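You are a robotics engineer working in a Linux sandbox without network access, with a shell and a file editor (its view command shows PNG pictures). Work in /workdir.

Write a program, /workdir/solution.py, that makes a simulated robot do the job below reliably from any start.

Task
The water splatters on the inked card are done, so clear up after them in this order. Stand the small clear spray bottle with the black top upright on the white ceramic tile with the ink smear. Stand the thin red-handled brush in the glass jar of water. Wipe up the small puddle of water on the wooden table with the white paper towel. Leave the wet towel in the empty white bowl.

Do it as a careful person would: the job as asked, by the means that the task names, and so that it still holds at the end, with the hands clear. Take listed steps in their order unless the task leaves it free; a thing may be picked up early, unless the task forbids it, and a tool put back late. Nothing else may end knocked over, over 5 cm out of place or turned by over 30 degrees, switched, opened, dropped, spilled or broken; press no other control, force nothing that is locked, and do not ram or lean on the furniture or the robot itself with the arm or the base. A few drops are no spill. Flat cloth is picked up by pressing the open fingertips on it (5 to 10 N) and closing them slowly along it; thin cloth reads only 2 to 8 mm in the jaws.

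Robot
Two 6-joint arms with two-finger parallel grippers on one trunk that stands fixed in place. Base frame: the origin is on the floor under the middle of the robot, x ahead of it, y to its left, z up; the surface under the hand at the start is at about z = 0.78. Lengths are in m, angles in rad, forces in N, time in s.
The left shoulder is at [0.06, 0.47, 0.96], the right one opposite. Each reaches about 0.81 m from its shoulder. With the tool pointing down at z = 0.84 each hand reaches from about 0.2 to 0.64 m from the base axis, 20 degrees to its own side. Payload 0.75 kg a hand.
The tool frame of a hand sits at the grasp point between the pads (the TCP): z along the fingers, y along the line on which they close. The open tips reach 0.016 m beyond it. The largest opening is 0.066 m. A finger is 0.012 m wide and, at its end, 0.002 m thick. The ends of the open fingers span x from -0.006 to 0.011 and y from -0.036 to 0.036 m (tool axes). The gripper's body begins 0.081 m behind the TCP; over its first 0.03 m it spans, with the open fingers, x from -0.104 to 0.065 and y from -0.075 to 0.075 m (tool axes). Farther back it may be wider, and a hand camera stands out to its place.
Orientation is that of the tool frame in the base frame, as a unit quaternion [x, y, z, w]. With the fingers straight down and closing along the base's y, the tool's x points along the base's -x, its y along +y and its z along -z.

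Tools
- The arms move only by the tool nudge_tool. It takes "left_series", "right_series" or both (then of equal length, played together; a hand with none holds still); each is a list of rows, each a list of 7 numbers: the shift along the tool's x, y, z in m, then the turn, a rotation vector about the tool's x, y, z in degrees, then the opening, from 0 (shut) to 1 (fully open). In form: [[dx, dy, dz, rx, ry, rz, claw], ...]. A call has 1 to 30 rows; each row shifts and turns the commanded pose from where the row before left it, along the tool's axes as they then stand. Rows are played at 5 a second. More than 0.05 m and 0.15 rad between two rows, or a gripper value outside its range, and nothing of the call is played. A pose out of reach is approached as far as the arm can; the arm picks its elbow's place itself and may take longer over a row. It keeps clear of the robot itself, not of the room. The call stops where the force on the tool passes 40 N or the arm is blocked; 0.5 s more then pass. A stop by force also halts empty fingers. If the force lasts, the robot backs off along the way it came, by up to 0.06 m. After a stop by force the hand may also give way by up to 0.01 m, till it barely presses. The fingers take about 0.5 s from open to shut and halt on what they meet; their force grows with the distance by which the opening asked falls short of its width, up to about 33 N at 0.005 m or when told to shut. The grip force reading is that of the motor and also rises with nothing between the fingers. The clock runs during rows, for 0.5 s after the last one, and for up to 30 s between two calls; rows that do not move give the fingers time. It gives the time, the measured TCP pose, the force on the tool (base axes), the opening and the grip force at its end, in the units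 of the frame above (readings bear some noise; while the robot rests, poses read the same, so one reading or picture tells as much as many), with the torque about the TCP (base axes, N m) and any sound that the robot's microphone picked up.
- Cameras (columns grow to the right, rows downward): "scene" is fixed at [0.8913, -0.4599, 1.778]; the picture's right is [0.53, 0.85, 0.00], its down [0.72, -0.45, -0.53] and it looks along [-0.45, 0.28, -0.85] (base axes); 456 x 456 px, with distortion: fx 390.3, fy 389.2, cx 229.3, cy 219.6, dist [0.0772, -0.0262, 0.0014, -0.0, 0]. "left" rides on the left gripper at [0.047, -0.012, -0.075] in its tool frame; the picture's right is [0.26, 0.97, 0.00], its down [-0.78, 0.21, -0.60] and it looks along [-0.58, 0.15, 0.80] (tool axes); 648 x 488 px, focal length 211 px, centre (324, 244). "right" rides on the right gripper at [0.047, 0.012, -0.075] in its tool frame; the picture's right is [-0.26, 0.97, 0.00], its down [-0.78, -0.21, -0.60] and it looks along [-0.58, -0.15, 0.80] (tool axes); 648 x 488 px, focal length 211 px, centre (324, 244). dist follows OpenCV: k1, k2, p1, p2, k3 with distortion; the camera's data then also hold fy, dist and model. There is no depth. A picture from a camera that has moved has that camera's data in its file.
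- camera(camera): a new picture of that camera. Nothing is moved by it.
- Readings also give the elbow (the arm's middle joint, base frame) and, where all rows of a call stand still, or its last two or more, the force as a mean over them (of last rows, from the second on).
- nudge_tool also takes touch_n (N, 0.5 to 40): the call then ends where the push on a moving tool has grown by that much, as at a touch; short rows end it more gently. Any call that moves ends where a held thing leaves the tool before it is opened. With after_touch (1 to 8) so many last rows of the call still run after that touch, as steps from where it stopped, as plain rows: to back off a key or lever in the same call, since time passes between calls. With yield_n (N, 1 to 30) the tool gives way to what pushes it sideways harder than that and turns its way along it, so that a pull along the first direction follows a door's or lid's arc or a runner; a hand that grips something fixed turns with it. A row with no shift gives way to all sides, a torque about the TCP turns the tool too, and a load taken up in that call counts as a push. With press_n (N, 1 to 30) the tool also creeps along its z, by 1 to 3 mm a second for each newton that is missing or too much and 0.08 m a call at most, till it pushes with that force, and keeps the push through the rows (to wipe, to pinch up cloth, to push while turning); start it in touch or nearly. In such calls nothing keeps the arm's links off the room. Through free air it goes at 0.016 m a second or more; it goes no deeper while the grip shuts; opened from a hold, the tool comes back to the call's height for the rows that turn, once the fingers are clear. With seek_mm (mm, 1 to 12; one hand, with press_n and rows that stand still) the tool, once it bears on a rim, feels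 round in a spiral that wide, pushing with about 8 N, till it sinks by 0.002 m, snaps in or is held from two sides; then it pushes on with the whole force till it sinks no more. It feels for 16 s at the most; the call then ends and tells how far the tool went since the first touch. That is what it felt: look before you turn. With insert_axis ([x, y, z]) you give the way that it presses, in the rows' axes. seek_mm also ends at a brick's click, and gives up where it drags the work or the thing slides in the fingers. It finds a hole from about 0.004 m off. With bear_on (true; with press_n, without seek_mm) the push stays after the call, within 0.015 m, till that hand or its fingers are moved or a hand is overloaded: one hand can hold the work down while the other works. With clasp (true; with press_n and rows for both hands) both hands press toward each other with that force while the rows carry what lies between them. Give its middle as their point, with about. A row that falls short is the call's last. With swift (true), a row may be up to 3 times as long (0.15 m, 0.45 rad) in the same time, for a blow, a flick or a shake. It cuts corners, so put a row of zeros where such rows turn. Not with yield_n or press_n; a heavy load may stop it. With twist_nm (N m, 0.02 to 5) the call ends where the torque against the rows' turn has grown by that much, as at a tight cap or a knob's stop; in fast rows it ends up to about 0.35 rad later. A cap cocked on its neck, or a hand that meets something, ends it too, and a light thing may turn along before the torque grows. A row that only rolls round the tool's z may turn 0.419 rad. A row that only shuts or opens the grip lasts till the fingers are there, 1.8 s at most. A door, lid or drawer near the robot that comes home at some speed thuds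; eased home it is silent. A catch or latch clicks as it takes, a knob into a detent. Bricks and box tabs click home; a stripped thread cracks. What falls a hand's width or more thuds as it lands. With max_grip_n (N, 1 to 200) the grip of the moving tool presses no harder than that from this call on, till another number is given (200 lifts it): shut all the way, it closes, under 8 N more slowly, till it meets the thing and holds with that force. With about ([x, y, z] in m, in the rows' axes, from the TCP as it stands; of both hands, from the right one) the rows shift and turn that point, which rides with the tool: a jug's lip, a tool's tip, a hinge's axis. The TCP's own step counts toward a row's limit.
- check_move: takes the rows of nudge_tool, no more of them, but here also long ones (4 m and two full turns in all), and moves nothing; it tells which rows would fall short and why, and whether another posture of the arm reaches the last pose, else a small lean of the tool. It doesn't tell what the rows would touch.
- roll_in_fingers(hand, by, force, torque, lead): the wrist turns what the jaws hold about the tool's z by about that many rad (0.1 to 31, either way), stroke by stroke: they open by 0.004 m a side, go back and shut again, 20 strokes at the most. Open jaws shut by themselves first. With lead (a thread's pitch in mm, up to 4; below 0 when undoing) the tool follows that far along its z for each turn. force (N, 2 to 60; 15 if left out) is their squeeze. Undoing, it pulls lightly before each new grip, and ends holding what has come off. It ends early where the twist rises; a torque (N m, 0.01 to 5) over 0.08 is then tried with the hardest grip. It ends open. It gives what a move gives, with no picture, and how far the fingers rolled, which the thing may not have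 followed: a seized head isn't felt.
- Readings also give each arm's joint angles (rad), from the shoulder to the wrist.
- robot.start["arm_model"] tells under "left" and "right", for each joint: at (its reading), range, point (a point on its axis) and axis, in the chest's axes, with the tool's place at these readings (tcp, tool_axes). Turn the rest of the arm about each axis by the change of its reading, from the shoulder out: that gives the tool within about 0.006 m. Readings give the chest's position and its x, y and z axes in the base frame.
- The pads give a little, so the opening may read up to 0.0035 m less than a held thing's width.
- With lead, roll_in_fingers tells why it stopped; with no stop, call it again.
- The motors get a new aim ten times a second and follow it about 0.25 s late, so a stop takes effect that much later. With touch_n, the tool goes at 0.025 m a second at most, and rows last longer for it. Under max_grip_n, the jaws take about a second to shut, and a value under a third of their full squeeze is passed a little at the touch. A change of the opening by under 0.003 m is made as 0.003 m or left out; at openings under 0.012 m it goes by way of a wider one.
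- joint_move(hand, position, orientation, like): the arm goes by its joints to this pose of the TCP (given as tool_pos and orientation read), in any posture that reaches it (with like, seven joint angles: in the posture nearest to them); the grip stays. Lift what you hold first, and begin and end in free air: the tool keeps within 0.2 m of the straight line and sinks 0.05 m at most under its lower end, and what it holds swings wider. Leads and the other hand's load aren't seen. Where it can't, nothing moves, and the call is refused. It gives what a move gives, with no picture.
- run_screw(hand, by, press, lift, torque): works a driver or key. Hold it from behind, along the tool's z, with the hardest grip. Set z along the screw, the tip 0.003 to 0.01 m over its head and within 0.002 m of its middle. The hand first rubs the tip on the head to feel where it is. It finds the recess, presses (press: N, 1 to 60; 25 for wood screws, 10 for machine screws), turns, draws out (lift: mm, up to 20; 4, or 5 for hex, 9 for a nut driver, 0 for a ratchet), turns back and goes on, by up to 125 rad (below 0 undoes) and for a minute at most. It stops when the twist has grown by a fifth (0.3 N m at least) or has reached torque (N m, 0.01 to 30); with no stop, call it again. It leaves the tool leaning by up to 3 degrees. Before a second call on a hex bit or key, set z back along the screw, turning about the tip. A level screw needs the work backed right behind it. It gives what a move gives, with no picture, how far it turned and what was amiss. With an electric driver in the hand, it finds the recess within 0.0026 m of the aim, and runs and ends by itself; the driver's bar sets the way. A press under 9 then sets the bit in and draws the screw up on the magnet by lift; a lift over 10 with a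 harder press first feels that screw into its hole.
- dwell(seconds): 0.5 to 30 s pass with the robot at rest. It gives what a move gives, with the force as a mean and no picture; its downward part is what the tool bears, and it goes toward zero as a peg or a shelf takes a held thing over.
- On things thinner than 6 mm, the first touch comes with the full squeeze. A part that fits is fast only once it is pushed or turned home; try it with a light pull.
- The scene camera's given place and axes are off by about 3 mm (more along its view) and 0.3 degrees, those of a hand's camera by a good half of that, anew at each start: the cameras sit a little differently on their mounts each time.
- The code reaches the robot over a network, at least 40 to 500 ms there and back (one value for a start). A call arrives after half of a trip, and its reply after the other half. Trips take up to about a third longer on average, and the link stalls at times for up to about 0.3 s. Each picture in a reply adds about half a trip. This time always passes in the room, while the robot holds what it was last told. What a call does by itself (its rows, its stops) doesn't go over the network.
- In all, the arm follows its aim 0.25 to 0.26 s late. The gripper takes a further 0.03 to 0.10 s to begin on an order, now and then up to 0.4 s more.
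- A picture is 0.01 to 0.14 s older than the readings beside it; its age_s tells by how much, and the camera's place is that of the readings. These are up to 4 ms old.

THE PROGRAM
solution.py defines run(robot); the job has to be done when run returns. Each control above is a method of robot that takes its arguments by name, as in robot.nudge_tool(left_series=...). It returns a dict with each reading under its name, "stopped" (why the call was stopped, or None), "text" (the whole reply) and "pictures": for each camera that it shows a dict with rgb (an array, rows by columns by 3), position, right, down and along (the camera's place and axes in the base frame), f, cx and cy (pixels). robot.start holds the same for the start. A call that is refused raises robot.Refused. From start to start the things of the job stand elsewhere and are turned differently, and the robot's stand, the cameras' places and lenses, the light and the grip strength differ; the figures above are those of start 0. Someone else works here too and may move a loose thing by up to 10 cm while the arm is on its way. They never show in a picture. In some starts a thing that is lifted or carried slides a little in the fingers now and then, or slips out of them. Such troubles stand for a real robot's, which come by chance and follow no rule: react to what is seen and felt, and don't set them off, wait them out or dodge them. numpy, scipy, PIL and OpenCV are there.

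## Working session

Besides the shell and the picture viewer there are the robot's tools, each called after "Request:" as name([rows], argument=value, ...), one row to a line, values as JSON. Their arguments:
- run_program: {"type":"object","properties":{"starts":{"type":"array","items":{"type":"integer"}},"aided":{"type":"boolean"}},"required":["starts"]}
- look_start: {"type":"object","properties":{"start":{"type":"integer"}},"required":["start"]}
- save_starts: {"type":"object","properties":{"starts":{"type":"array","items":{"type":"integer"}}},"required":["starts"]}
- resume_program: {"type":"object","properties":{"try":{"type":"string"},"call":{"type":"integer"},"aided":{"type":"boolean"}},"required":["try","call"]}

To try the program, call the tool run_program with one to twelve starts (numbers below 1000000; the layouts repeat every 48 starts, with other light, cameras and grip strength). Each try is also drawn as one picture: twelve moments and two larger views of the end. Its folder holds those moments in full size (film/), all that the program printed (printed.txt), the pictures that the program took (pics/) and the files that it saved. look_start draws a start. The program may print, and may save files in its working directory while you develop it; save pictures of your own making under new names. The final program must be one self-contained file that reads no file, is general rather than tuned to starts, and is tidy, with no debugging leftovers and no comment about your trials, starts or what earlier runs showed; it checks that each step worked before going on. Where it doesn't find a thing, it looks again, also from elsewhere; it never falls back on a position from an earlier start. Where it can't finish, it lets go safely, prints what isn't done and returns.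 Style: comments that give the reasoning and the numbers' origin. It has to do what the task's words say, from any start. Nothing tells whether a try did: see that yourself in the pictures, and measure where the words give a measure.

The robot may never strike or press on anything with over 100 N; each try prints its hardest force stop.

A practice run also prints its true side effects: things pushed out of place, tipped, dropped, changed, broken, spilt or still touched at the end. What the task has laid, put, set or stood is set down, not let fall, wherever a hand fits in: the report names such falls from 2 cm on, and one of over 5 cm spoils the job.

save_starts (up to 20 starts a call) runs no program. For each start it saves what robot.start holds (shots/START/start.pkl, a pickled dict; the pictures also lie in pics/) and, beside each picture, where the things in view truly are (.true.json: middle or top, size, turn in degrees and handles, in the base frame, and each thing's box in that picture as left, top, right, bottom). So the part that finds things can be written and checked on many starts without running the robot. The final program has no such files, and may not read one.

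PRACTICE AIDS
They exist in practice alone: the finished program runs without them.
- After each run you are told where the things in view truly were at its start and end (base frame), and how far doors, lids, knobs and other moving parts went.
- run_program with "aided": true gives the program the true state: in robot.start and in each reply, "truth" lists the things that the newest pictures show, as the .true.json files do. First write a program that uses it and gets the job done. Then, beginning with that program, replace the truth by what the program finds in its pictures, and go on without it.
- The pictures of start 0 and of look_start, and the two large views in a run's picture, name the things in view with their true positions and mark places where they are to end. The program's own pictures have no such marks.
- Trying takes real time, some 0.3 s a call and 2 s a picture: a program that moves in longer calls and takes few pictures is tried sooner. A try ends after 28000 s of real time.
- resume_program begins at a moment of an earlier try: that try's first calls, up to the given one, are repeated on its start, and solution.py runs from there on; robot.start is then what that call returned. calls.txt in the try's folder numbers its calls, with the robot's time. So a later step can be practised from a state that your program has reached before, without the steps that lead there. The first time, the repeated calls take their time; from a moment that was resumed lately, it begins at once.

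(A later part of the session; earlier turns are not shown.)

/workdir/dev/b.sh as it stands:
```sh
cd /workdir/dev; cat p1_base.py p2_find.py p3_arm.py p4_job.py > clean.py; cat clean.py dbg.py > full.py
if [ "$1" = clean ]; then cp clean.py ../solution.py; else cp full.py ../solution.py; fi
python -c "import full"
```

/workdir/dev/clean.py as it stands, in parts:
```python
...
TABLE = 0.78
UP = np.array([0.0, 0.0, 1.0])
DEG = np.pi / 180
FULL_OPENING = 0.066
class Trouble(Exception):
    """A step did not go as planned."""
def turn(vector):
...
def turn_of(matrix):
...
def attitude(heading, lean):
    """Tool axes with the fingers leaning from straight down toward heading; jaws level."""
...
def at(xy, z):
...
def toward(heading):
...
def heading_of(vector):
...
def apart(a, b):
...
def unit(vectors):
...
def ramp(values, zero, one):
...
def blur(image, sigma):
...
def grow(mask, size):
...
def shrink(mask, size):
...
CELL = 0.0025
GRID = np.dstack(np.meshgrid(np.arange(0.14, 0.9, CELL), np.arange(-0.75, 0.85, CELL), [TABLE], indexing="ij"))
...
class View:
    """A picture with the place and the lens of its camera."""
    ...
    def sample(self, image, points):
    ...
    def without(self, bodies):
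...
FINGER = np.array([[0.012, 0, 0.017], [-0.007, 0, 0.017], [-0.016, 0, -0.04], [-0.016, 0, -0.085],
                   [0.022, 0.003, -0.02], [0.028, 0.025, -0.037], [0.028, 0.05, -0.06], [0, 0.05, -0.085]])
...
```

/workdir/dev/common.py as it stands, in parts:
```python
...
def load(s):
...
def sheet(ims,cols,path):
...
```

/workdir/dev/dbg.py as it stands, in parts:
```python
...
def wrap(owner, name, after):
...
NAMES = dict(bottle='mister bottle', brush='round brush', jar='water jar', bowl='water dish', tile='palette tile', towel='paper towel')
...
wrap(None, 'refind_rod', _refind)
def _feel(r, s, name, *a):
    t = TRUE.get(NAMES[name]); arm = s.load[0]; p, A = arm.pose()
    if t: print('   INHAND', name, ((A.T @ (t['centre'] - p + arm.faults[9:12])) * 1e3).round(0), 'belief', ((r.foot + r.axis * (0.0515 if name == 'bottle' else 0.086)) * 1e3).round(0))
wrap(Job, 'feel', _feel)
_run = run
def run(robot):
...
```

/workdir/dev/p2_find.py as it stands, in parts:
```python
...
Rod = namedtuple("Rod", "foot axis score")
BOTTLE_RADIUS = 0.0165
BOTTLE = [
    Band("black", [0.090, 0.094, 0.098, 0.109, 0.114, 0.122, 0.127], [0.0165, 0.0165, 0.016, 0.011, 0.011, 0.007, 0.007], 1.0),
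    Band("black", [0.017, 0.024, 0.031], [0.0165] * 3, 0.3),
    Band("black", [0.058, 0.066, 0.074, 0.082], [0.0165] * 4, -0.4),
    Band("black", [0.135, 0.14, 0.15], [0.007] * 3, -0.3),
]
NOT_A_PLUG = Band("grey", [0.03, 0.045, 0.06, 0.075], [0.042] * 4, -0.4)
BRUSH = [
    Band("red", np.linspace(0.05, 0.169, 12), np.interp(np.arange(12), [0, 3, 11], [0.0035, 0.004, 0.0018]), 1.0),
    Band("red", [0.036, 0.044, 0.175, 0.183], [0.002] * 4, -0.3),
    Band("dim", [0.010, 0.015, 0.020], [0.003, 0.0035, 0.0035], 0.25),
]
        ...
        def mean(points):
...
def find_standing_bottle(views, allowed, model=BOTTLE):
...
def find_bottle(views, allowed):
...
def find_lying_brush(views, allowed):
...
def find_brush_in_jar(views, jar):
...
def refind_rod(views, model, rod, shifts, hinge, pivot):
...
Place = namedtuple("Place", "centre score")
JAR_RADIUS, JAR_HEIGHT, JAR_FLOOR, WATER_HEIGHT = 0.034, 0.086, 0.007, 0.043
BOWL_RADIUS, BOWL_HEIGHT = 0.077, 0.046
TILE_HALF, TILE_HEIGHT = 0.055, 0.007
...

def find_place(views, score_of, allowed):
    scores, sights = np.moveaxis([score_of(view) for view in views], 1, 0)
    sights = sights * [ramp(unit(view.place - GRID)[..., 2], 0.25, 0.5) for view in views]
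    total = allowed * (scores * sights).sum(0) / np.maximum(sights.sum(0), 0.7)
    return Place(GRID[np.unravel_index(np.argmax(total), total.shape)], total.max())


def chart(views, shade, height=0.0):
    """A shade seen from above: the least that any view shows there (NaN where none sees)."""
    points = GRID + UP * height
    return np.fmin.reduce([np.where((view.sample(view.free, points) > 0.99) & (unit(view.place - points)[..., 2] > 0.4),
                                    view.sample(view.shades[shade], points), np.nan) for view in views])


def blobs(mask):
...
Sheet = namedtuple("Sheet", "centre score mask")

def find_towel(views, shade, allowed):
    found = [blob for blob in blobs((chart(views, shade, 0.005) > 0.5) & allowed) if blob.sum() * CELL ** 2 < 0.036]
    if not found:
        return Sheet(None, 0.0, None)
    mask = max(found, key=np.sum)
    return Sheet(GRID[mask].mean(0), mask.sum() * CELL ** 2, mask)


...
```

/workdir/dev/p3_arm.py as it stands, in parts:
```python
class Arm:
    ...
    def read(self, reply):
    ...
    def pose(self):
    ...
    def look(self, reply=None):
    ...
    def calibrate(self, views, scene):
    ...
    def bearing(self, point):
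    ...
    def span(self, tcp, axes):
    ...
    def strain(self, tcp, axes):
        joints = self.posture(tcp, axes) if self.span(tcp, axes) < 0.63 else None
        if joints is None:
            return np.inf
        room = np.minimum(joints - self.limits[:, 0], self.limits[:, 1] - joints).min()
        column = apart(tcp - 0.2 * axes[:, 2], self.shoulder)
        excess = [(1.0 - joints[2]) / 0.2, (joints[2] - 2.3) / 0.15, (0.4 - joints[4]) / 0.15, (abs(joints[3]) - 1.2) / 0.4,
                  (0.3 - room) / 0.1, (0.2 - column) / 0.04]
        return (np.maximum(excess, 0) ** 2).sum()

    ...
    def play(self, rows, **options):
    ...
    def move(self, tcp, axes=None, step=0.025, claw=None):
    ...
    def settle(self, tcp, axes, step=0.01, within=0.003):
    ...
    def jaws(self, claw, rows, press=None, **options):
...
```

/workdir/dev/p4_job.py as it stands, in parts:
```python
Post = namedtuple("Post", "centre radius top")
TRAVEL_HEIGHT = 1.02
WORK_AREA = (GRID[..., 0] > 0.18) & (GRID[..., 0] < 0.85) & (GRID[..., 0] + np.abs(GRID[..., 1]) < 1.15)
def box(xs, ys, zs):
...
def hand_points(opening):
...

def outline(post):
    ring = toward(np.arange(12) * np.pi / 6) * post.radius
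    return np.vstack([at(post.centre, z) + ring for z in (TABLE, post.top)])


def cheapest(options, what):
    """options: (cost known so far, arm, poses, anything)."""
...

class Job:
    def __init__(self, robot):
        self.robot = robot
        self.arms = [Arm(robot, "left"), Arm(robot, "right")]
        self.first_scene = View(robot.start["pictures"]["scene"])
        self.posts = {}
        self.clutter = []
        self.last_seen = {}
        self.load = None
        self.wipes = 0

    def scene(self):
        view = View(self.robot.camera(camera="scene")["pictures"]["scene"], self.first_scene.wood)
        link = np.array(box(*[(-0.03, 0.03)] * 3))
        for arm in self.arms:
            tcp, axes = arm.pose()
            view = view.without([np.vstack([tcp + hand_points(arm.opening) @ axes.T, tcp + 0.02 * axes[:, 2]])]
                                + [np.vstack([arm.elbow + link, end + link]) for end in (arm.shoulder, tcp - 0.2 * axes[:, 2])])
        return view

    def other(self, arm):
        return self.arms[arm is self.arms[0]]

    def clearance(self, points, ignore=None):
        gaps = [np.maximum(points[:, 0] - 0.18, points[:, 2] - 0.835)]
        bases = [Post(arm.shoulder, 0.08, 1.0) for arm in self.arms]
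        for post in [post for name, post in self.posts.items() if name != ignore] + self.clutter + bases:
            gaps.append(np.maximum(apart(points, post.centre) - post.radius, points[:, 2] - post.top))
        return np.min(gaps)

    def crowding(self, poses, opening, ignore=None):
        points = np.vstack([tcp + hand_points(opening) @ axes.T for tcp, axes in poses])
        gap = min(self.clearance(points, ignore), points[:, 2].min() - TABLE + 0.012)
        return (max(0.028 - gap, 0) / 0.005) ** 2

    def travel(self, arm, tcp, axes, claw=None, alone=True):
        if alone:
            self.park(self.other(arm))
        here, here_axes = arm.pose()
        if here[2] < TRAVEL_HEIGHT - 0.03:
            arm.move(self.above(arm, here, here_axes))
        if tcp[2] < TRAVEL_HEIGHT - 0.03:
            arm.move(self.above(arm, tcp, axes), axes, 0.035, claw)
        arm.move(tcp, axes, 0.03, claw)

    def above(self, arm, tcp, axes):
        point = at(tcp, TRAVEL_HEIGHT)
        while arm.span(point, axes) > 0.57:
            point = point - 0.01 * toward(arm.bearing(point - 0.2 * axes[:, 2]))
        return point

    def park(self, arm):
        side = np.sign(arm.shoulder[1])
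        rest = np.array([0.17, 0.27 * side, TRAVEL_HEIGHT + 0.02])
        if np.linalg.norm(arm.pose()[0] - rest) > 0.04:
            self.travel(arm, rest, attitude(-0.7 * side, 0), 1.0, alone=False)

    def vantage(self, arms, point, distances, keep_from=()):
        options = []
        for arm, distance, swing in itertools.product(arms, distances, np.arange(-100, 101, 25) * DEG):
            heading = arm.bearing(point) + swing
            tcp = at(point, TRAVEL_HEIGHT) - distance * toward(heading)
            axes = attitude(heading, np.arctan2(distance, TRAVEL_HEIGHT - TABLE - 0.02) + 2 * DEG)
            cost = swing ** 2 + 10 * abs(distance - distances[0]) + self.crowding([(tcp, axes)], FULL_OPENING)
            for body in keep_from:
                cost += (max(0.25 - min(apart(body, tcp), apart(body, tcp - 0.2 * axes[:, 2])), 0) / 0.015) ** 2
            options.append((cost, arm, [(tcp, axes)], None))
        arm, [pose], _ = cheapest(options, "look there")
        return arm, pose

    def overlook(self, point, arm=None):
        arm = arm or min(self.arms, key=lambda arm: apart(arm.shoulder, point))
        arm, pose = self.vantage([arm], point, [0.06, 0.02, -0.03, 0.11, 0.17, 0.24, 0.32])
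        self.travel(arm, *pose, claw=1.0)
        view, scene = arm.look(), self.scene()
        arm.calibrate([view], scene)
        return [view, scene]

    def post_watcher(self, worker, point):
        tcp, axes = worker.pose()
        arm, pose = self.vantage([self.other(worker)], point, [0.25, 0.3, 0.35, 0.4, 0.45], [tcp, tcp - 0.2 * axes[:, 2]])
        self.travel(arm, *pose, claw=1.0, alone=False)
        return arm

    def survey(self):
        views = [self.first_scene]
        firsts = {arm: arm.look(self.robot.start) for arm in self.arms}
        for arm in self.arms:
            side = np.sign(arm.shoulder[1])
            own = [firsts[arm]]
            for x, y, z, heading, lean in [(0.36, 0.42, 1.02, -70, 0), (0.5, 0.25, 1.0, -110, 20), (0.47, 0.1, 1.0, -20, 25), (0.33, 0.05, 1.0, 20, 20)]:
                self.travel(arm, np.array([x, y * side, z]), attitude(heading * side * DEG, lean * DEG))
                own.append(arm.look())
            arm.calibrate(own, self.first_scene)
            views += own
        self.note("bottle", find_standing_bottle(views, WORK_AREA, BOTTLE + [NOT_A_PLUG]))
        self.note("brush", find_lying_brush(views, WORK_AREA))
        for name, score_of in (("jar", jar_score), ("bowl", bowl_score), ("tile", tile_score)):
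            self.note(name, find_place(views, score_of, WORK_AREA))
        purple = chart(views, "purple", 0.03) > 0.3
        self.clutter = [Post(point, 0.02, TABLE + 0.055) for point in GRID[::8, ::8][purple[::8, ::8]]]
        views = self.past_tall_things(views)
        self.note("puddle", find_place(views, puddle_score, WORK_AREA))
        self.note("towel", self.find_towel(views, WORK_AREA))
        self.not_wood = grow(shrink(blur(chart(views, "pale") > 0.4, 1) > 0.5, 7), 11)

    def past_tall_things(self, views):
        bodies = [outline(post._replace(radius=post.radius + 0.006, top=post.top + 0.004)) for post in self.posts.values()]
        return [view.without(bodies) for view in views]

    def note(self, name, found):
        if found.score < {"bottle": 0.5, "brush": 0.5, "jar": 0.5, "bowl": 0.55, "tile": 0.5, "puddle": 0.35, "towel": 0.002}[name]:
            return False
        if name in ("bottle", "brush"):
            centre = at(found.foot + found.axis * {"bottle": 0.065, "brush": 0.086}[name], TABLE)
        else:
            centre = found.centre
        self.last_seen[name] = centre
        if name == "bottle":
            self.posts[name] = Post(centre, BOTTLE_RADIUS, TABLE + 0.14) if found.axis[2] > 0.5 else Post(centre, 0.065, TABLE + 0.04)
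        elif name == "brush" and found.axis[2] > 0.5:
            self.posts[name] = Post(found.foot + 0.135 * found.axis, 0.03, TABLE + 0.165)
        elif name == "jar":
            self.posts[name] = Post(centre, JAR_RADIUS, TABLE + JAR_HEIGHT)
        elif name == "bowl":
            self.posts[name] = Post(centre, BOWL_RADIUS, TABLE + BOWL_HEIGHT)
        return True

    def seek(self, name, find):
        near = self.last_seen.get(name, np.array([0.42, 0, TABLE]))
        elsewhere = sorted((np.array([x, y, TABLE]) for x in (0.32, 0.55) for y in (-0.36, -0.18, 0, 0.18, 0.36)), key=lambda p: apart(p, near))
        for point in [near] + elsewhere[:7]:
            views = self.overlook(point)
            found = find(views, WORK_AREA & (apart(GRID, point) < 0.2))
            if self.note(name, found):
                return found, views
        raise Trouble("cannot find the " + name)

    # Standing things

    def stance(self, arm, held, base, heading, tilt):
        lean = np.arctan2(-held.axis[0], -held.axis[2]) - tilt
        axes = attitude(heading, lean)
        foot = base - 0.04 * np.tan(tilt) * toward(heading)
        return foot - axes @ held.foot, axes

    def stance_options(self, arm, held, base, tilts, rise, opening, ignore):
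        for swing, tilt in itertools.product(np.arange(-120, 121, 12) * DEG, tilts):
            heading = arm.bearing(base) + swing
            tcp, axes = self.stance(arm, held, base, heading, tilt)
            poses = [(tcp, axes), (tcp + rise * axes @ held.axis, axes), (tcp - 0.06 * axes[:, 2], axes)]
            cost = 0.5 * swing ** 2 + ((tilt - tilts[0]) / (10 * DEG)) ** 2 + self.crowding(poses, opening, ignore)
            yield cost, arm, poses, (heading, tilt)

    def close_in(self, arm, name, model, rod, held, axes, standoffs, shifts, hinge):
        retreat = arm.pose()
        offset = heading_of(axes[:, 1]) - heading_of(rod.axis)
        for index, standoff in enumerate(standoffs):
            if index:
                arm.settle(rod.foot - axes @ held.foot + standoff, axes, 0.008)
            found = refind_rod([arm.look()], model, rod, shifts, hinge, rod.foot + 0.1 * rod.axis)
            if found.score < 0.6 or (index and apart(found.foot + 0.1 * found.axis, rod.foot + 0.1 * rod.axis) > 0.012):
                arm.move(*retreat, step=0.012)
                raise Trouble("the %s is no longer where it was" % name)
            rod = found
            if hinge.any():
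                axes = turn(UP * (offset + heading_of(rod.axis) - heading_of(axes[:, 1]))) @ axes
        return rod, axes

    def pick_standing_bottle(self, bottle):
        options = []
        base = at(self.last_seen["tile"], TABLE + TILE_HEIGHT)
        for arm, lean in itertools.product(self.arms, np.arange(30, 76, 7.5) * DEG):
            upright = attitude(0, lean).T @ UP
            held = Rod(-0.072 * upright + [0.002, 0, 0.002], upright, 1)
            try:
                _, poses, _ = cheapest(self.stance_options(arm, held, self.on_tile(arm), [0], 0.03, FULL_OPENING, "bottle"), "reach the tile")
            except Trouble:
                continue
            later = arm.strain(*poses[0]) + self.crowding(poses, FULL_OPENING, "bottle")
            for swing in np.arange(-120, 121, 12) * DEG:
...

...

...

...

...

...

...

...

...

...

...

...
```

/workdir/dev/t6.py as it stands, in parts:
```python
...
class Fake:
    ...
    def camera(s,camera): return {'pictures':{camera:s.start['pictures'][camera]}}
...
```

View /workdir/dev/a.png

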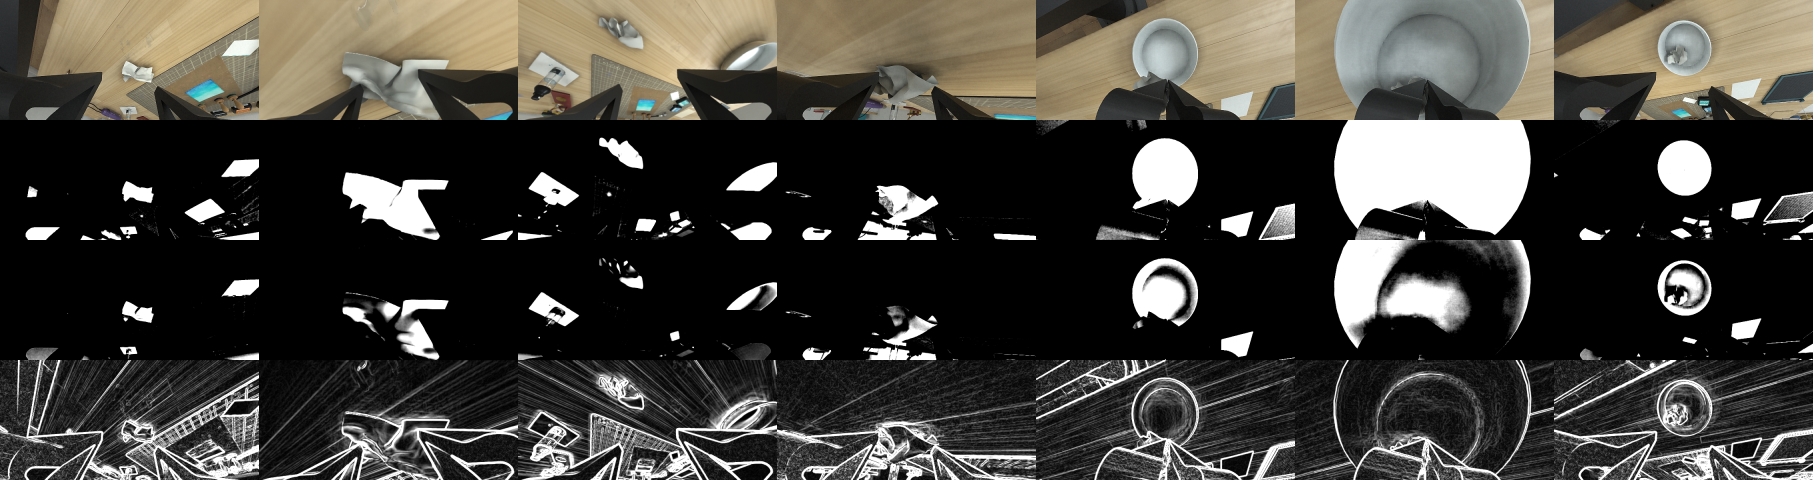

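```bash
cd /workdir/dev; mkdir -p old; cp p?_*.py dbg.py old/; python - <<'E'
import re
s=open('p2_find.py').read()
a=s.index('def find_place('); b=s.index('def chart(')
s=s[:a]+'''PLACE_SCORES = {"jar": jar_score, "bowl": bowl_score, "tile": tile_score, "puddle": puddle_score}


def place_map(views, name):
    scores, sights = np.moveaxis([PLACE_SCORES[name](view) for view in views], 1, 0)
    sights = sights * [ramp(unit(view.place - GRID)[..., 2], 0.25, 0.5) for view in views]
    return (scores * sights).sum(0) / np.maximum(sights.sum(0), 0.7)


def peak(scores):
    return Place(GRID[np.unravel_index(np.argmax(scores), scores.shape)], scores.max())


'''+s[b:]
a=s.index('def find_towel(')
s=s[:a]+'''def largest_sheet(mask):
    found = [blob for blob in blobs(mask) if blob.sum() * CELL ** 2 < 0.036]
    if not found:
        return Sheet(None, 0.0, None)
    mask = max(found, key=np.sum)
    return Sheet(GRID[mask].mean(0), mask.sum() * CELL ** 2, mask)


def find_creases(view, bowl):
    points = GRID + UP * BOWL_HEIGHT / 2
    slope = np.hypot(*np.gradient(view.sample(blur(view.shades["light"], 1), points)))
    inside = shrink(view.sample(view.open, points) > 0.99, 7) & (apart(GRID, bowl) < 0.055)
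    return largest_sheet(grow((slope > 0.07) & inside, 7))


def find_water(view):
    """Wet cells of the table, and the cells that this view can judge."""
    pale, wet = (view.sample(view.shades[shade], GRID) for shade in ("pale", "wet"))
    bare = shrink(view.sample(view.free, GRID) > 0.99, 5) & ~grow(shrink(blur(pale, 1) > 0.47, 5), 21) & (GRID[..., 0] > 0.225)
    excess = np.zeros(wet.shape)
    for row in np.flatnonzero(bare.sum(1) > 50):
        excess[row, bare[row]] = wet[row, bare[row]] - ndimage.percentile_filter(wet[row, bare[row]], 40, 71)
    return blur(excess, 1) > 0.09, bare & (bare.sum(1, keepdims=True) > 50)
'''
open('p2_find.py','w').write(s)

s=open('p3_arm.py').read()
s=s.replace("excess = [(1.0 - joints[2]) / 0.2, (joints[2]","excess = [(1.1 - joints[2]) / 0.2, (0.85 - joints[2]) / 0.05, (joints[2]")
s+='''
    def touch_down(self, tcp, axes, force):
        self.move(tcp - UP * 0.002, axes, 0.005)
        for _ in range(4):
            height = self.pose()[0][2]
            self.jaws(self.claw, 5, press=force)
            if height - 0.001 < self.pose()[0][2] < tcp[2] + 0.005:
                break
'''
open('p3_arm.py','w').write(s)

s=open('p4_job.py').read()
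head=s[:s.index('class Job:')]
head=head.replace('TRAVEL_HEIGHT = 1.02','''Load = namedtuple("Load", "arm name rod origin")
MODELS = {"bottle": BOTTLE, "brush": BRUSH}
HELD_WIDTHS = {"bottle": (0.024, 0.036), "brush": (0.001, 0.012), "towel": (0.0005, 0.04)}
LEAST_SCORES = {"bottle": 0.5, "brush": 0.5, "jar": 0.5, "bowl": 0.55, "tile": 0.5, "puddle": 0.35, "towel": 0.001}
TRAVEL_HEIGHT = 1.02''')
body='''class Job:
    def __init__(self, robot):
        self.robot = robot
        self.arms = [Arm(robot, "left"), Arm(robot, "right")]
        self.first_scene = View(robot.start["pictures"]["scene"])
        self.posts = {}
        self.clutter = []
        self.last_seen = {}
        self.load = None
        self.crumpled = False
        self.wiped = False

    def other(self, arm):
        return self.arms[arm is self.arms[0]]

    def holds(self, arm):
        return self.load is not None and self.load.arm is arm

    def clearance(self, points, ignore=None):
        gaps = [np.maximum(points[:, 0] - 0.18, points[:, 2] - 0.835 + 0.008)]
        bases = [Post(arm.shoulder, 0.08, 1.0) for arm in self.arms]
        for post in [post for name, post in self.posts.items() if name != ignore] + self.clutter + bases:
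            gaps.append(np.maximum(apart(points, post.centre) - post.radius, points[:, 2] - post.top + 0.008))
        return np.min(gaps)

    def crowding(self, poses, opening, ignore=None):
        points = np.vstack([tcp + hand_points(opening) @ axes.T for tcp, axes in poses])
        gap = min(self.clearance(points, ignore), points[:, 2].min() - TABLE + 0.012)
        return (max(0.028 - gap, 0) / 0.005) ** 2

    def travel(self, arm, tcp, axes, claw=1.0, alone=True):
        if alone:
            self.park(self.other(arm))
        claw = None if self.holds(arm) else claw
        here, here_axes = arm.pose()
        if here[2] < TRAVEL_HEIGHT - 0.03:
            arm.move(self.above(arm, here, here_axes))
        if tcp[2] < TRAVEL_HEIGHT - 0.03:
            arm.move(self.above(arm, tcp, axes), axes, 0.035, claw)
        arm.move(tcp, axes, 0.03, claw)

    def above(self, arm, tcp, axes, height=TRAVEL_HEIGHT):
        point = at(tcp, height)
        while arm.span(point, axes) > 0.56:
            point = point - 0.005 * toward(arm.bearing(point - 0.2 * axes[:, 2]))
        return point

    def park(self, arm):
        side = np.sign(arm.shoulder[1])
        x, y, heading = (0.33, 0.48, 0) if self.holds(arm) else (0.17, 0.27, -0.7)
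        rest = np.array([x, y * side, TRAVEL_HEIGHT + 0.02])
        if np.linalg.norm(arm.pose()[0] - rest) > 0.04:
            self.travel(arm, rest, attitude(heading * side, 0), alone=False)

    def scene(self):
        view = View(self.robot.camera(camera="scene")["pictures"]["scene"], self.first_scene.wood)
        return view.without([body for arm in self.arms for body in arm_bodies(arm)])

    def all_eyes(self):
        return [arm.look().without(arm_bodies(self.other(arm))) for arm in (self.load.arm, self.other(self.load.arm))] + [self.scene()]

    def vantage(self, arm, point, distances, keep_from=()):
        options = []
        for distance, swing in itertools.product(distances, np.arange(-100, 101, 25) * DEG):
            heading = arm.bearing(point) + swing
            tcp = at(point, TRAVEL_HEIGHT) - distance * toward(heading)
            axes = attitude(heading, np.arctan2(distance, TRAVEL_HEIGHT - TABLE - 0.02) + 2 * DEG)
            cost = swing ** 2 + 10 * abs(distance - distances[0]) + self.crowding([(tcp, axes)], FULL_OPENING)
            for body in keep_from:
                cost += (max(0.25 - min(apart(body, tcp), apart(body, tcp - 0.2 * axes[:, 2])), 0) / 0.015) ** 2
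            options.append((cost, arm, [(tcp, axes)], None))
        return cheapest(options, "look there")[1][0]

    def overlook(self, point):
        arm = min(self.arms, key=lambda arm: (self.holds(arm), apart(arm.shoulder, point)))
        self.travel(arm, *self.vantage(arm, point, [0.06, 0.02, -0.03, 0.11, 0.17, 0.24, 0.32]))
        view, scene = arm.look().without(arm_bodies(self.other(arm))), self.scene()
        arm.calibrate([view], scene)
        return [view, scene]

    def post_watcher(self, point):
        tcp, axes = self.load.arm.pose()
        arm = self.other(self.load.arm)
        self.travel(arm, *self.vantage(arm, point, [0.25, 0.3, 0.35, 0.4, 0.45], [tcp, tcp - 0.2 * axes[:, 2]]), alone=False)

    def survey(self):
        views = [self.first_scene]
        firsts = {arm: arm.look(self.robot.start) for arm in self.arms}
        for arm in self.arms:
            side = np.sign(arm.shoulder[1])
            own = [firsts[arm]]
            for x, y, z, heading, lean in [(0.36, 0.42, 1.02, -70, 0), (0.5, 0.25, 1.0, -110, 20), (0.47, 0.1, 1.0, -20, 25), (0.33, 0.05, 1.0, 20, 20)]:
                self.travel(arm, np.array([x, y * side, z]), attitude(heading * side * DEG, lean * DEG))
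                own.append(arm.look())
            arm.calibrate(own, self.first_scene)
            views += own
        self.note("bottle", find_standing_bottle(views, WORK_AREA, BOTTLE + [NOT_A_PLUG]))
        purple = chart(views, "purple", 0.03) > 0.3
        self.clutter = [Post(point, 0.02, TABLE + 0.055) for point in GRID[::8, ::8][purple[::8, ::8]]]
        for name in ("jar", "bowl", "tile", "brush", "puddle", "towel"):
            if not self.note(name, self.find(name, views, WORK_AREA)):
                self.seek(name)
        views = self.past_tall_things(views)
        from_puddle = apart(GRID, self.last_seen["puddle"])
        covered = (np.fmax(chart(views, "pale"), chart(views, "wet")) > 0.3) & (from_puddle > 0.06)
        self.not_wood = grow(shrink(blur(covered, 1) > 0.5, 7), 11)
        self.look_alikes = grow(shrink(chart(views, "grey") > 0.5, 5), 13) & (apart(GRID, self.last_seen["towel"]) > 0.14)
        self.water = from_puddle < 0.035

    def past_tall_things(self, views):
        bodies = [outline(post._replace(radius=post.radius + 0.006, top=post.top + 0.004)) for post in self.posts.values()]
        return [view.without(bodies) for view in views]

    def find(self, name, views, allowed):
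        if name == "bottle":
            return find_bottle(views, allowed)
        if name == "brush":
            return max(find_lying_brush(views, allowed), find_brush_in_jar(views, self.last_seen["jar"]), key=lambda rod: rod.score)
        if name == "towel":
            return self.find_towel(views, allowed & (apart(GRID, self.last_seen["tile"]) > 0.07))
        return peak(allowed * place_map(self.past_tall_things(views) if name == "puddle" else views, name))

    def find_towel(self, views, allowed):
        if not self.crumpled:
            return largest_sheet((chart(self.past_tall_things(views), "white", 0.005) > 0.5) & allowed)
        outside = largest_sheet((chart(self.past_tall_things(views), "grey", 0.012) > 0.7) & allowed & ~self.look_alikes)
        return max(outside, find_creases(views[0], self.last_seen["bowl"]), key=lambda sheet: sheet.score)

    def note(self, name, found):
        if found.score < LEAST_SCORES[name]:
            return False
        if name in ("bottle", "brush"):
            centre = at(found.foot + found.axis * {"bottle": 0.065, "brush": 0.086}[name], TABLE)
        else:
            centre = found.centre
        self.last_seen[name] = centre
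        if name == "bottle":
            self.posts[name] = Post(centre, BOTTLE_RADIUS, TABLE + 0.14) if found.axis[2] > 0.5 else Post(centre, 0.065, TABLE + 0.04)
        elif name == "brush" and found.axis[2] > 0.5:
            self.posts[name] = Post(found.foot + 0.135 * found.axis, 0.03, TABLE + 0.165)
        elif name == "jar":
            self.posts[name] = Post(centre, JAR_RADIUS, TABLE + JAR_HEIGHT)
        elif name == "bowl":
            self.posts[name] = Post(centre, BOWL_RADIUS, TABLE + BOWL_HEIGHT)
        return True

    def seek(self, name, also=None):
        near = self.last_seen.get(name, np.array([0.42, 0, TABLE]))
        elsewhere = sorted((np.array([x, y, TABLE]) for x in (0.32, 0.55) for y in (-0.36, -0.18, 0, 0.18, 0.36)), key=lambda p: apart(p, near))
        for point in [near] + elsewhere:
            views = self.overlook(point)
            allowed = WORK_AREA & (apart(GRID, point) < 0.2)
            if also:
                self.note(also, self.find(also, views, allowed & (apart(GRID, self.last_seen[also]) < 0.12)))
            found = self.find(name, views, allowed)
            if self.note(name, found):
                return found, views
        raise Trouble("cannot find the " + name)

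    def still_there(self, name, views):
        scores, distance = place_map(views, name), apart(GRID, self.last_seen[name])
        here, nearby = (peak(scores * (distance < reach)) for reach in (0.01, 0.13))
        print("   still", name, "%.2f %.2f" % (here.score, nearby.score), ((nearby.centre - self.last_seen[name]) * 1e3).round())
        if here.score > max(0.7 * nearby.score, 0.2):
            return True
        if not self.note(name, nearby):
            self.put_back()
            self.seek(name)
            raise Trouble("the %s was out of sight" % name)
        return False

    # Holding

    def lift(self, arm, name, rod, height):
        self.load = Load(arm, name, rod, arm.pose())
        self.check_grip()
        tcp, axes = arm.pose()
        arm.move(self.above(arm, tcp, axes, tcp[2] + height), axes, 0.01)
        self.check_grip()

    def check_grip(self):
        arm, name = self.load[:2]
        self.last_seen[name] = at(arm.pose()[0], TABLE)
        if not HELD_WIDTHS[name][0] < arm.opening < HELD_WIDTHS[name][1]:
            self.load = None
            raise Trouble("the %s is not in the jaws" % name)

    def check_seat(self, views):
        self.check_grip()
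        arm, name, held, _ = self.load
        tcp, axes = arm.pose()
        found = refind_rod(views, MODELS[name], Rod(tcp + axes @ held.foot, axes @ held.axis, 1),
                           np.array([held.axis * 0.02, [0, 0.004, 0], np.cross(held.axis, [0, 0.005, 0])]) @ axes.T, axes[:, 1] * 15 * DEG, tcp)
        if found.score > 5:
            self.load = self.load._replace(rod=Rod(axes.T @ (found.foot - tcp), axes.T @ found.axis, found.score))

    def let_go(self):
        arm, name = self.load[:2]
        self.check_grip()
        tcp, axes = arm.pose()
        self.load = None
        arm.jaws(min(arm.opening / FULL_OPENING + (0.33 if name == "brush" else 0.5), 1), 5)
        arm.move(tcp - 0.08 * axes[:, 2], axes, 0.01)

    def put_back(self):
        arm, _, _, (tcp, axes) = self.load
        self.travel(arm, tcp + UP * 0.03, axes)
        arm.move(tcp, axes, 0.005)
        self.let_go()

    def recover(self):
        for arm in self.arms:
            arm.jaws(arm.claw, 2)
            if self.holds(arm):
                try:
                    self.check_grip()
                except Trouble:
                    pass
            tcp, axes = arm.pose()
            if tcp[2] > TRAVEL_HEIGHT - 0.03:
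                continue
            if self.holds(arm):
                arm.move(self.above(arm, tcp, axes, max(tcp[2], self.load.origin[0][2] + 0.04)), axes, 0.01)
            else:
                arm.jaws(max(arm.claw, min(arm.opening / FULL_OPENING + 0.3, 1)), 2)
                arm.move(tcp - 0.05 * axes[:, 2], axes, 0.01)

    # Standing things

    def stance(self, held, base, heading, tilt):
        lean = np.arctan2(-held.axis[0], -held.axis[2]) - tilt
        axes = attitude(heading, lean)
        foot = base - 0.04 * np.tan(tilt) * toward(heading)
        return foot - axes @ held.foot, axes

    def stance_options(self, arm, held, base, tilts, rise, opening, ignore):
        for swing, tilt in itertools.product(np.arange(-120, 121, 12) * DEG, tilts):
            heading = arm.bearing(base) + swing
            tcp, axes = self.stance(held, base, heading, tilt)
            poses = [(tcp, axes), (tcp + rise * axes @ held.axis, axes), (tcp - 0.06 * axes[:, 2], axes)]
            cost = 0.5 * swing ** 2 + ((tilt - tilts[0]) / (10 * DEG)) ** 2 + self.crowding(poses, opening, ignore)
            yield cost, arm, poses, (heading, tilt)

    def close_in(self, arm, name, rod, held, axes, standoffs, shifts, hinge):
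        retreat = arm.pose()
        offset = heading_of(axes[:, 1]) - heading_of(rod.axis)
        for index, standoff in enumerate(standoffs):
            if index:
                arm.settle(rod.foot - axes @ held.foot + standoff, axes, 0.008)
            found = refind_rod([arm.look()], MODELS[name], rod, shifts, hinge, rod.foot + 0.1 * rod.axis)
            if found.score < 0.6 or (index and apart(found.foot + 0.1 * found.axis, rod.foot + 0.1 * rod.axis) > 0.012):
                arm.move(*retreat, step=0.012)
                raise Trouble("the %s is no longer where it was" % name)
            rod = found
            if hinge.any():
                axes = turn(UP * (offset + heading_of(rod.axis) - heading_of(axes[:, 1]))) @ axes
        return rod.foot - axes @ held.foot, axes

    def pick_standing_bottle(self, bottle):
        options = []
        for arm, lean in itertools.product(self.arms, np.arange(30, 76, 7.5) * DEG):
            upright = attitude(0, lean).T @ UP
            held = Rod(-0.072 * upright + [0.002, 0, 0.002], upright, 1)
            try:
                _, poses, _ = cheapest(self.stance_options(arm, held, self.on_tile(arm), [0], 0.03, FULL_OPENING, "bottle"), "reach the tile")
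            except Trouble:
                continue
            later = arm.strain(*poses[0]) + self.crowding(poses, FULL_OPENING, "bottle")
            for swing in np.arange(-120, 121, 12) * DEG:
                axes = attitude(arm.bearing(bottle.foot) + swing, lean)
                poses = [(bottle.foot - axes @ held.foot - back * axes[:, 2], axes) for back in (0, 0.05, 0.1)]
                cost = later + 0.5 * swing ** 2 + ((lean - 45 * DEG) / (15 * DEG)) ** 2 + self.crowding(poses, FULL_OPENING, "bottle")
                options.append((cost, arm, poses[::2], held))
        arm, [_, (start, axes)], held = cheapest(options, "grasp the bottle")
        self.travel(arm, start, axes)
        tcp, axes = self.close_in(arm, "bottle", bottle, held, axes, [-back * axes[:, 2] for back in (0.1, 0.04, 0)],
                                  np.diag([0.02, 0.02, 0.008]), np.zeros(3))
        if np.linalg.norm(tcp - arm.pose()[0]) > 0.003:
            arm.settle(tcp, axes, 0.004)
        arm.jaws(0.0, 4, max_grip_n=25)
        self.lift(arm, "bottle", held, 0.04)

    def on_tile(self, arm):
        centre = at(self.last_seen["tile"], TABLE + TILE_HEIGHT)
        return centre - toward(arm.bearing(centre)) * np.clip(apart(centre, arm.shoulder) - 0.72, 0, 0.018)

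    def reach_for_lying(self, name, rod, grips, leans, opening, height):
        options = []
        for arm, grip, lean, tilt in itertools.product(self.arms, grips, leans, np.array([0, 8, -8, 16, -16, 24, -24]) * DEG):
            axes = turn(rod.axis * tilt) @ attitude(heading_of(rod.axis), -lean)
            tcp = at(rod.foot + (grip + 0.006) * rod.axis, TABLE + height) - axes @ [-0.006, 0, 0.016]
            poses = [(tcp - back * axes[:, 2], axes) for back in (0, 0.04, 0.08)] + [(tcp - 0.08 * axes[:, 2] + UP * 0.05, axes)]
            cost = (((grip - grips[0]) / 0.015) ** 2 + ((lean - leans[0]) / (10 * DEG)) ** 2 + (tilt / (8 * DEG)) ** 2
                    + self.crowding(poses, opening, name))
            options.append((cost, arm, poses[::2], None))
        arm, [(tcp, axes), (start, _)], _ = cheapest(options, "grasp the " + name)
        held = Rod(axes.T @ (rod.foot - tcp), axes.T @ rod.axis, 1)
        self.travel(arm, start, axes, opening / FULL_OPENING)
        tcp, axes = self.close_in(arm, name, rod, held, axes, [start - tcp, UP * 0.03, UP * 0.01],
                                  np.eye(2, 3) * 0.02, UP * 6 * DEG)
        return arm, held, tcp, axes

    def bottle_step(self):
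        if not self.load:
            bottle, _ = self.seek("bottle", also="tile")
            if bottle.axis[2] > 0.5 and apart(bottle.foot, self.last_seen["tile"]) < 0.036:
                return True
            if bottle.axis[2] > 0.5:
                self.pick_standing_bottle(bottle)
            else:
                arm, held, tcp, axes = self.reach_for_lying("bottle", bottle, [0.068], np.array([32, 25, 38]) * DEG, FULL_OPENING, 0.003)
                arm.move(tcp, axes, 0.005)
                arm.jaws(0.0, 4, max_grip_n=25)
                self.lift(arm, "bottle", held, 0.12)
        arm = self.load.arm
        _, [_, over, _], (heading, _) = cheapest(self.stance_options(arm, self.load.rod, self.on_tile(arm), [0], 0.03, FULL_OPENING, "bottle"), "reach the tile")
        self.carry(arm, *over)
        self.post_watcher(self.last_seen["tile"])
        for rise in (0.012, -0.002):
            views = self.all_eyes()
            if not self.still_there("tile", views):
                raise Trouble("the tile has been moved")
            self.check_seat(views)
            tcp, axes = self.stance(self.load.rod, self.on_tile(arm), heading, 0)
            arm.move(tcp + UP * rise, axes, 0.004)
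        self.let_go()
        return False

    def carry(self, arm, tcp, axes):
        self.park(self.other(arm))
        here, here_axes = arm.pose()
        swing = turn_of(axes @ here_axes.T)
        body = self.load.rod.foot + np.outer([0, 0.04, 0.08], self.load.rod.axis)
        options = []
        for aside, rise in [(0, 0), (0.05, 0), (-0.05, 0), (0.1, 0), (-0.1, 0), (0, 0.05), (0, 0.1)]:
            detour = aside * unit(np.cross(UP, tcp - here)) + rise * UP
            way = [(here + detour, here_axes), (tcp + detour * [0, 0, 1], axes), (tcp, axes)]
            poses = [(here + detour * part, here_axes) for part in (0.5, 1)]
            poses += [(way[0][0] + part * (way[1][0] - way[0][0]), turn(swing * part) @ here_axes) for part in np.linspace(0.1, 1, 10)]
            gap = self.clearance(np.vstack([p + body @ a.T for p, a in poses]), "bottle") - BOTTLE_RADIUS
            cost = 20 * abs(aside) + 50 * rise + self.crowding(poses, 0.033, "bottle") + (max(0.025 - gap, 0) / 0.005) ** 2
            options.append((cost, arm, way, None))
        for point, point_axes in cheapest(options, "carry the bottle")[1]:
            if np.linalg.norm(point - arm.pose()[0]) > 0.01:
                arm.move(point, point_axes, 0.018)

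    def brush_step(self):
        if not self.load:
            brush, _ = self.seek("brush", also="jar")
            if brush.axis[2] > 0.5:
                return True
            arm, held, tcp, axes = self.reach_for_lying("brush", brush, [0.112, 0.124, 0.136], np.array([25, 18, 10, 3, 32]) * DEG, 0.025, 0)
            arm.touch_down(tcp, axes, 3)
            arm.jaws(0.0, 4, press=3, max_grip_n=200)
            self.lift(arm, "brush", held, 0.06)
        arm = self.load.arm
        base = at(self.last_seen["jar"], TABLE + 0.01)
        _, [_, over, _], (heading, tilt) = cheapest(self.stance_options(arm, self.load.rod, base, np.array([15, 8, 22, 0]) * DEG, 0.115, 0.025, "jar"), "reach the jar")
        self.travel(arm, *over)
        self.post_watcher(base)
        for rise in (0.095, 0.04, 0.0):
            views = self.all_eyes()
            if not self.still_there("jar", views[1:]):
                raise Trouble("the jar has been moved")
            self.check_seat(views)
            tcp, axes = self.stance(self.load.rod, base, heading, tilt)
            arm.move(tcp + rise * axes @ self.load.rod.axis, axes, 0.008)
        self.let_go()
        return False

    # The towel

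    def pinch_options(self, towel, wiper):
        depth = ndimage.distance_transform_edt(towel.mask) * CELL
        inner = GRID[depth > min(0.02, 0.6 * depth.max())]
        spread, directions = np.linalg.eigh(np.cov(GRID[towel.mask][:, :2].T))
        for arm, nearer in itertools.product(self.arms, (0, 0.015, 0.03, 0.06)):
            point = inner[np.argmin(apart(inner, towel.centre - nearer * toward(arm.bearing(towel.centre))))]
            for swing, lean in itertools.product(np.arange(-90, 91, 15) * DEG, np.array([0, 12, 22, 32, 42]) * DEG):
                axes = attitude(arm.bearing(point) + swing, lean)
                tcp = point - axes @ [0.011, 0, 0.016] + UP * 0.002
                askew = 1 - (axes[:2, 1] @ directions[:, 1]) ** 2
                cost = (25 * (arm is not wiper) + (apart(point, towel.centre) / 0.015) ** 2 + (lean / (22 * DEG)) ** 2 + 0.3 * swing ** 2
                        + 3 * askew * (1 - spread[0] / spread[1]) + self.crowding([(tcp, axes), (tcp + 0.06 * UP, axes)], FULL_OPENING))
                yield cost, arm, [(tcp, axes)], point

    def take_towel(self):
        wiper = min(self.arms, key=lambda arm: apart(arm.shoulder, self.last_seen["bowl"]))
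        for _ in range(2):
            towel, _ = self.seek("towel")
            arm, [(tcp, axes)], point = cheapest(self.pinch_options(towel, wiper), "pinch the towel")
            self.travel(arm, tcp + 0.07 * UP, axes)
            arm.move(tcp + 0.015 * UP, axes, 0.008)
            paper = chart([arm.look()], "grey", 0.004)[shrink(towel.mask, 7) & (apart(GRID, point) < 0.08)]
            print("   paper", np.nanmean(paper), np.isfinite(paper).mean())
            arm.touch_down(tcp, axes, 6)
            arm.jaws(0.0, 10, press=6, max_grip_n=200)
            self.crumpled = True
            self.lift(arm, "towel", None, 0.18)
            if arm is wiper:
                return
            poses = self.wiping_poses(arm, [self.last_seen["puddle"]])
            self.lower_towel(arm, poses[0][0] + UP * 0.01, poses[0][1])
            self.let_go()
        raise Trouble("the towel is out of the wiping hand's reach")

    def wiping_poses(self, arm, way):
        options = []
        for lean, swing in itertools.product(np.array([0, 12, 24, 34]) * DEG, np.array([0, 30, -30, 60, -60]) * DEG):
            axes = attitude(arm.bearing(np.mean(way, 0)) + swing, lean)
            poses = [(point - axes @ [0.011, 0, 0.016] + UP * 0.002, axes) for point in way]
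            by_reach = sorted(poses, key=lambda pose: arm.span(*pose))
            options.append(((lean / (25 * DEG)) ** 2 + swing ** 2 + self.crowding(poses, 0.005), arm, [by_reach[0], by_reach[-1]], poses))
        return cheapest(options, "wipe")[2]

    def lower_towel(self, arm, tcp, axes):
        self.travel(arm, self.above(arm, tcp, axes), axes)
        arm.move(tcp, axes, 0.012)

    def look_for_water(self):
        centre = self.last_seen["puddle"]
        wet, judged = find_water(self.past_tall_things(self.overlook(centre))[0])
        self.water = np.where(judged, wet, self.water) & (apart(GRID, centre) < (0.11 if self.wiped else 0.07)) & ~self.not_wood
        print("   water", self.water.sum() * CELL ** 2 * 1e4, judged[apart(GRID, centre) < 0.05].mean())

    def wipe_step(self):
        self.look_for_water()
        if self.wiped and self.water.sum() * CELL ** 2 < 1e-4:
            return True
        if not self.load:
            self.take_towel()
        arm, centre = self.load.arm, self.last_seen["puddle"]
        patch = GRID[grow(self.water | (apart(GRID, centre) < 0.02), 11) & ~grow(self.not_wood, 25)]
        out, along = toward(arm.bearing(centre)), toward(arm.bearing(centre) + np.pi / 2)
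        reach, way = patch @ out, []
        for index, lane in enumerate(np.linspace(reach.max() - 0.008, reach.min() + 0.008, int(np.ptp(reach) / 0.018) + 1)):
            strip = patch[np.abs(reach - lane) < 0.012] @ along
            if len(strip):
                way += [at(lane * out + end * along, TABLE) for end in (strip.min(), strip.max())[::1 - 2 * (index % 2)]]
        way = [patch.mean(0)] + way + way[-2::-1] + [patch.mean(0)]
        tcp, axes = self.wiping_poses(arm, way)[0]
        self.lower_towel(arm, tcp + UP * 0.01, axes)
        arm.touch_down(tcp, axes, 3)
        rows = []
        for begin, end in zip(way, way[1:]):
            count = int(apart(begin, end) / 0.008) + 1
            rows += [np.r_[axes.T @ (end - begin) / count, 0, 0, 0, 0]] * count
        self.wiped = True
        arm.play(rows, press_n=3, insert_axis=(-axes[2]).tolist())
        arm.move(self.above(arm, tcp, axes), axes, 0.015)
        self.check_grip()
        return False

    def bowl_step(self):
        if not self.load:
            towel, views = self.seek("towel", also="bowl")
            distance = apart(GRID, self.last_seen["bowl"])
            overhang = (chart(views, "grey", BOWL_HEIGHT) > 0.5) & (distance > BOWL_RADIUS + 0.005) & (distance < BOWL_RADIUS + 0.03)
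            print("   overhang", overhang.sum() * CELL ** 2 * 1e4)
            if apart(towel.centre, self.last_seen["bowl"]) < 0.055:
                return True
            self.take_towel()
        arm, bowl = self.load.arm, self.last_seen["bowl"]
        axes = attitude(arm.bearing(bowl), 0)
        self.travel(arm, at(bowl, TABLE + 0.19), axes)
        self.post_watcher(bowl)
        for height in (0.1, 0.036):
            if not self.still_there("bowl", self.all_eyes()):
                raise Trouble("the bowl has been moved")
            arm.move(at(bowl, TABLE + height), axes, 0.012)
        self.let_go()
        return False


def run(robot):
    job = Job(robot)
    job.survey()
    for step in (job.bottle_step, job.brush_step, job.wipe_step, job.bowl_step):
        for _ in range(6):
            try:
                if step():
                    print("DONE", step.__name__)
                    break
            except Trouble as trouble:
                print("TROUBLE", trouble)
                job.recover()
        else:
            print("FAILED", step.__name__)
            if job.load and job.load.name != "towel":
                job.put_back()
    for arm in job.arms:
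        job.park(arm)
'''
head=head.replace('def outline(post):','''def arm_bodies(arm):
    tcp, axes = arm.pose()
    link = np.array(box(*[(-0.03, 0.03)] * 3))
    hand = hand_points(arm.opening)
    parts = [hand[hand[:, 2] < -0.06]] + [(FINGER + [0, arm.opening / 2, 0]) * [1, side, 1] for side in (1, -1)]
    return [tcp + part @ axes.T for part in parts] + [np.vstack([arm.elbow + link, end + link]) for end in (arm.shoulder, tcp - 0.2 * axes[:, 2])]


def outline(post):''')
open('p4_job.py','w').write(head+body)

s=open('dbg.py').read()
a=s.index('def _feel'); b=s.index('_run = run')
s=s[:a]+'''def _feel(r, s, *a):
    name = s.load.name; r = s.load.rod; t = TRUE.get(NAMES[name]); arm = s.load[0]; p, A = arm.pose()
    if t: print('   INHAND', name, ((A.T @ (t['centre'] - p + arm.faults[9:12])) * 1e3).round(0), 'belief', ((r.foot + r.axis * (0.0515 if name == 'bottle' else 0.086)) * 1e3).round(0), 'tilt %.0f' % (np.arccos((A @ r.axis)[2]) / DEG))
wrap(Job, 'check_seat', _feel)
'''+s[b:]
open('dbg.py','w').write(s)
E
sh b.sh
```

```text
(no output)
```

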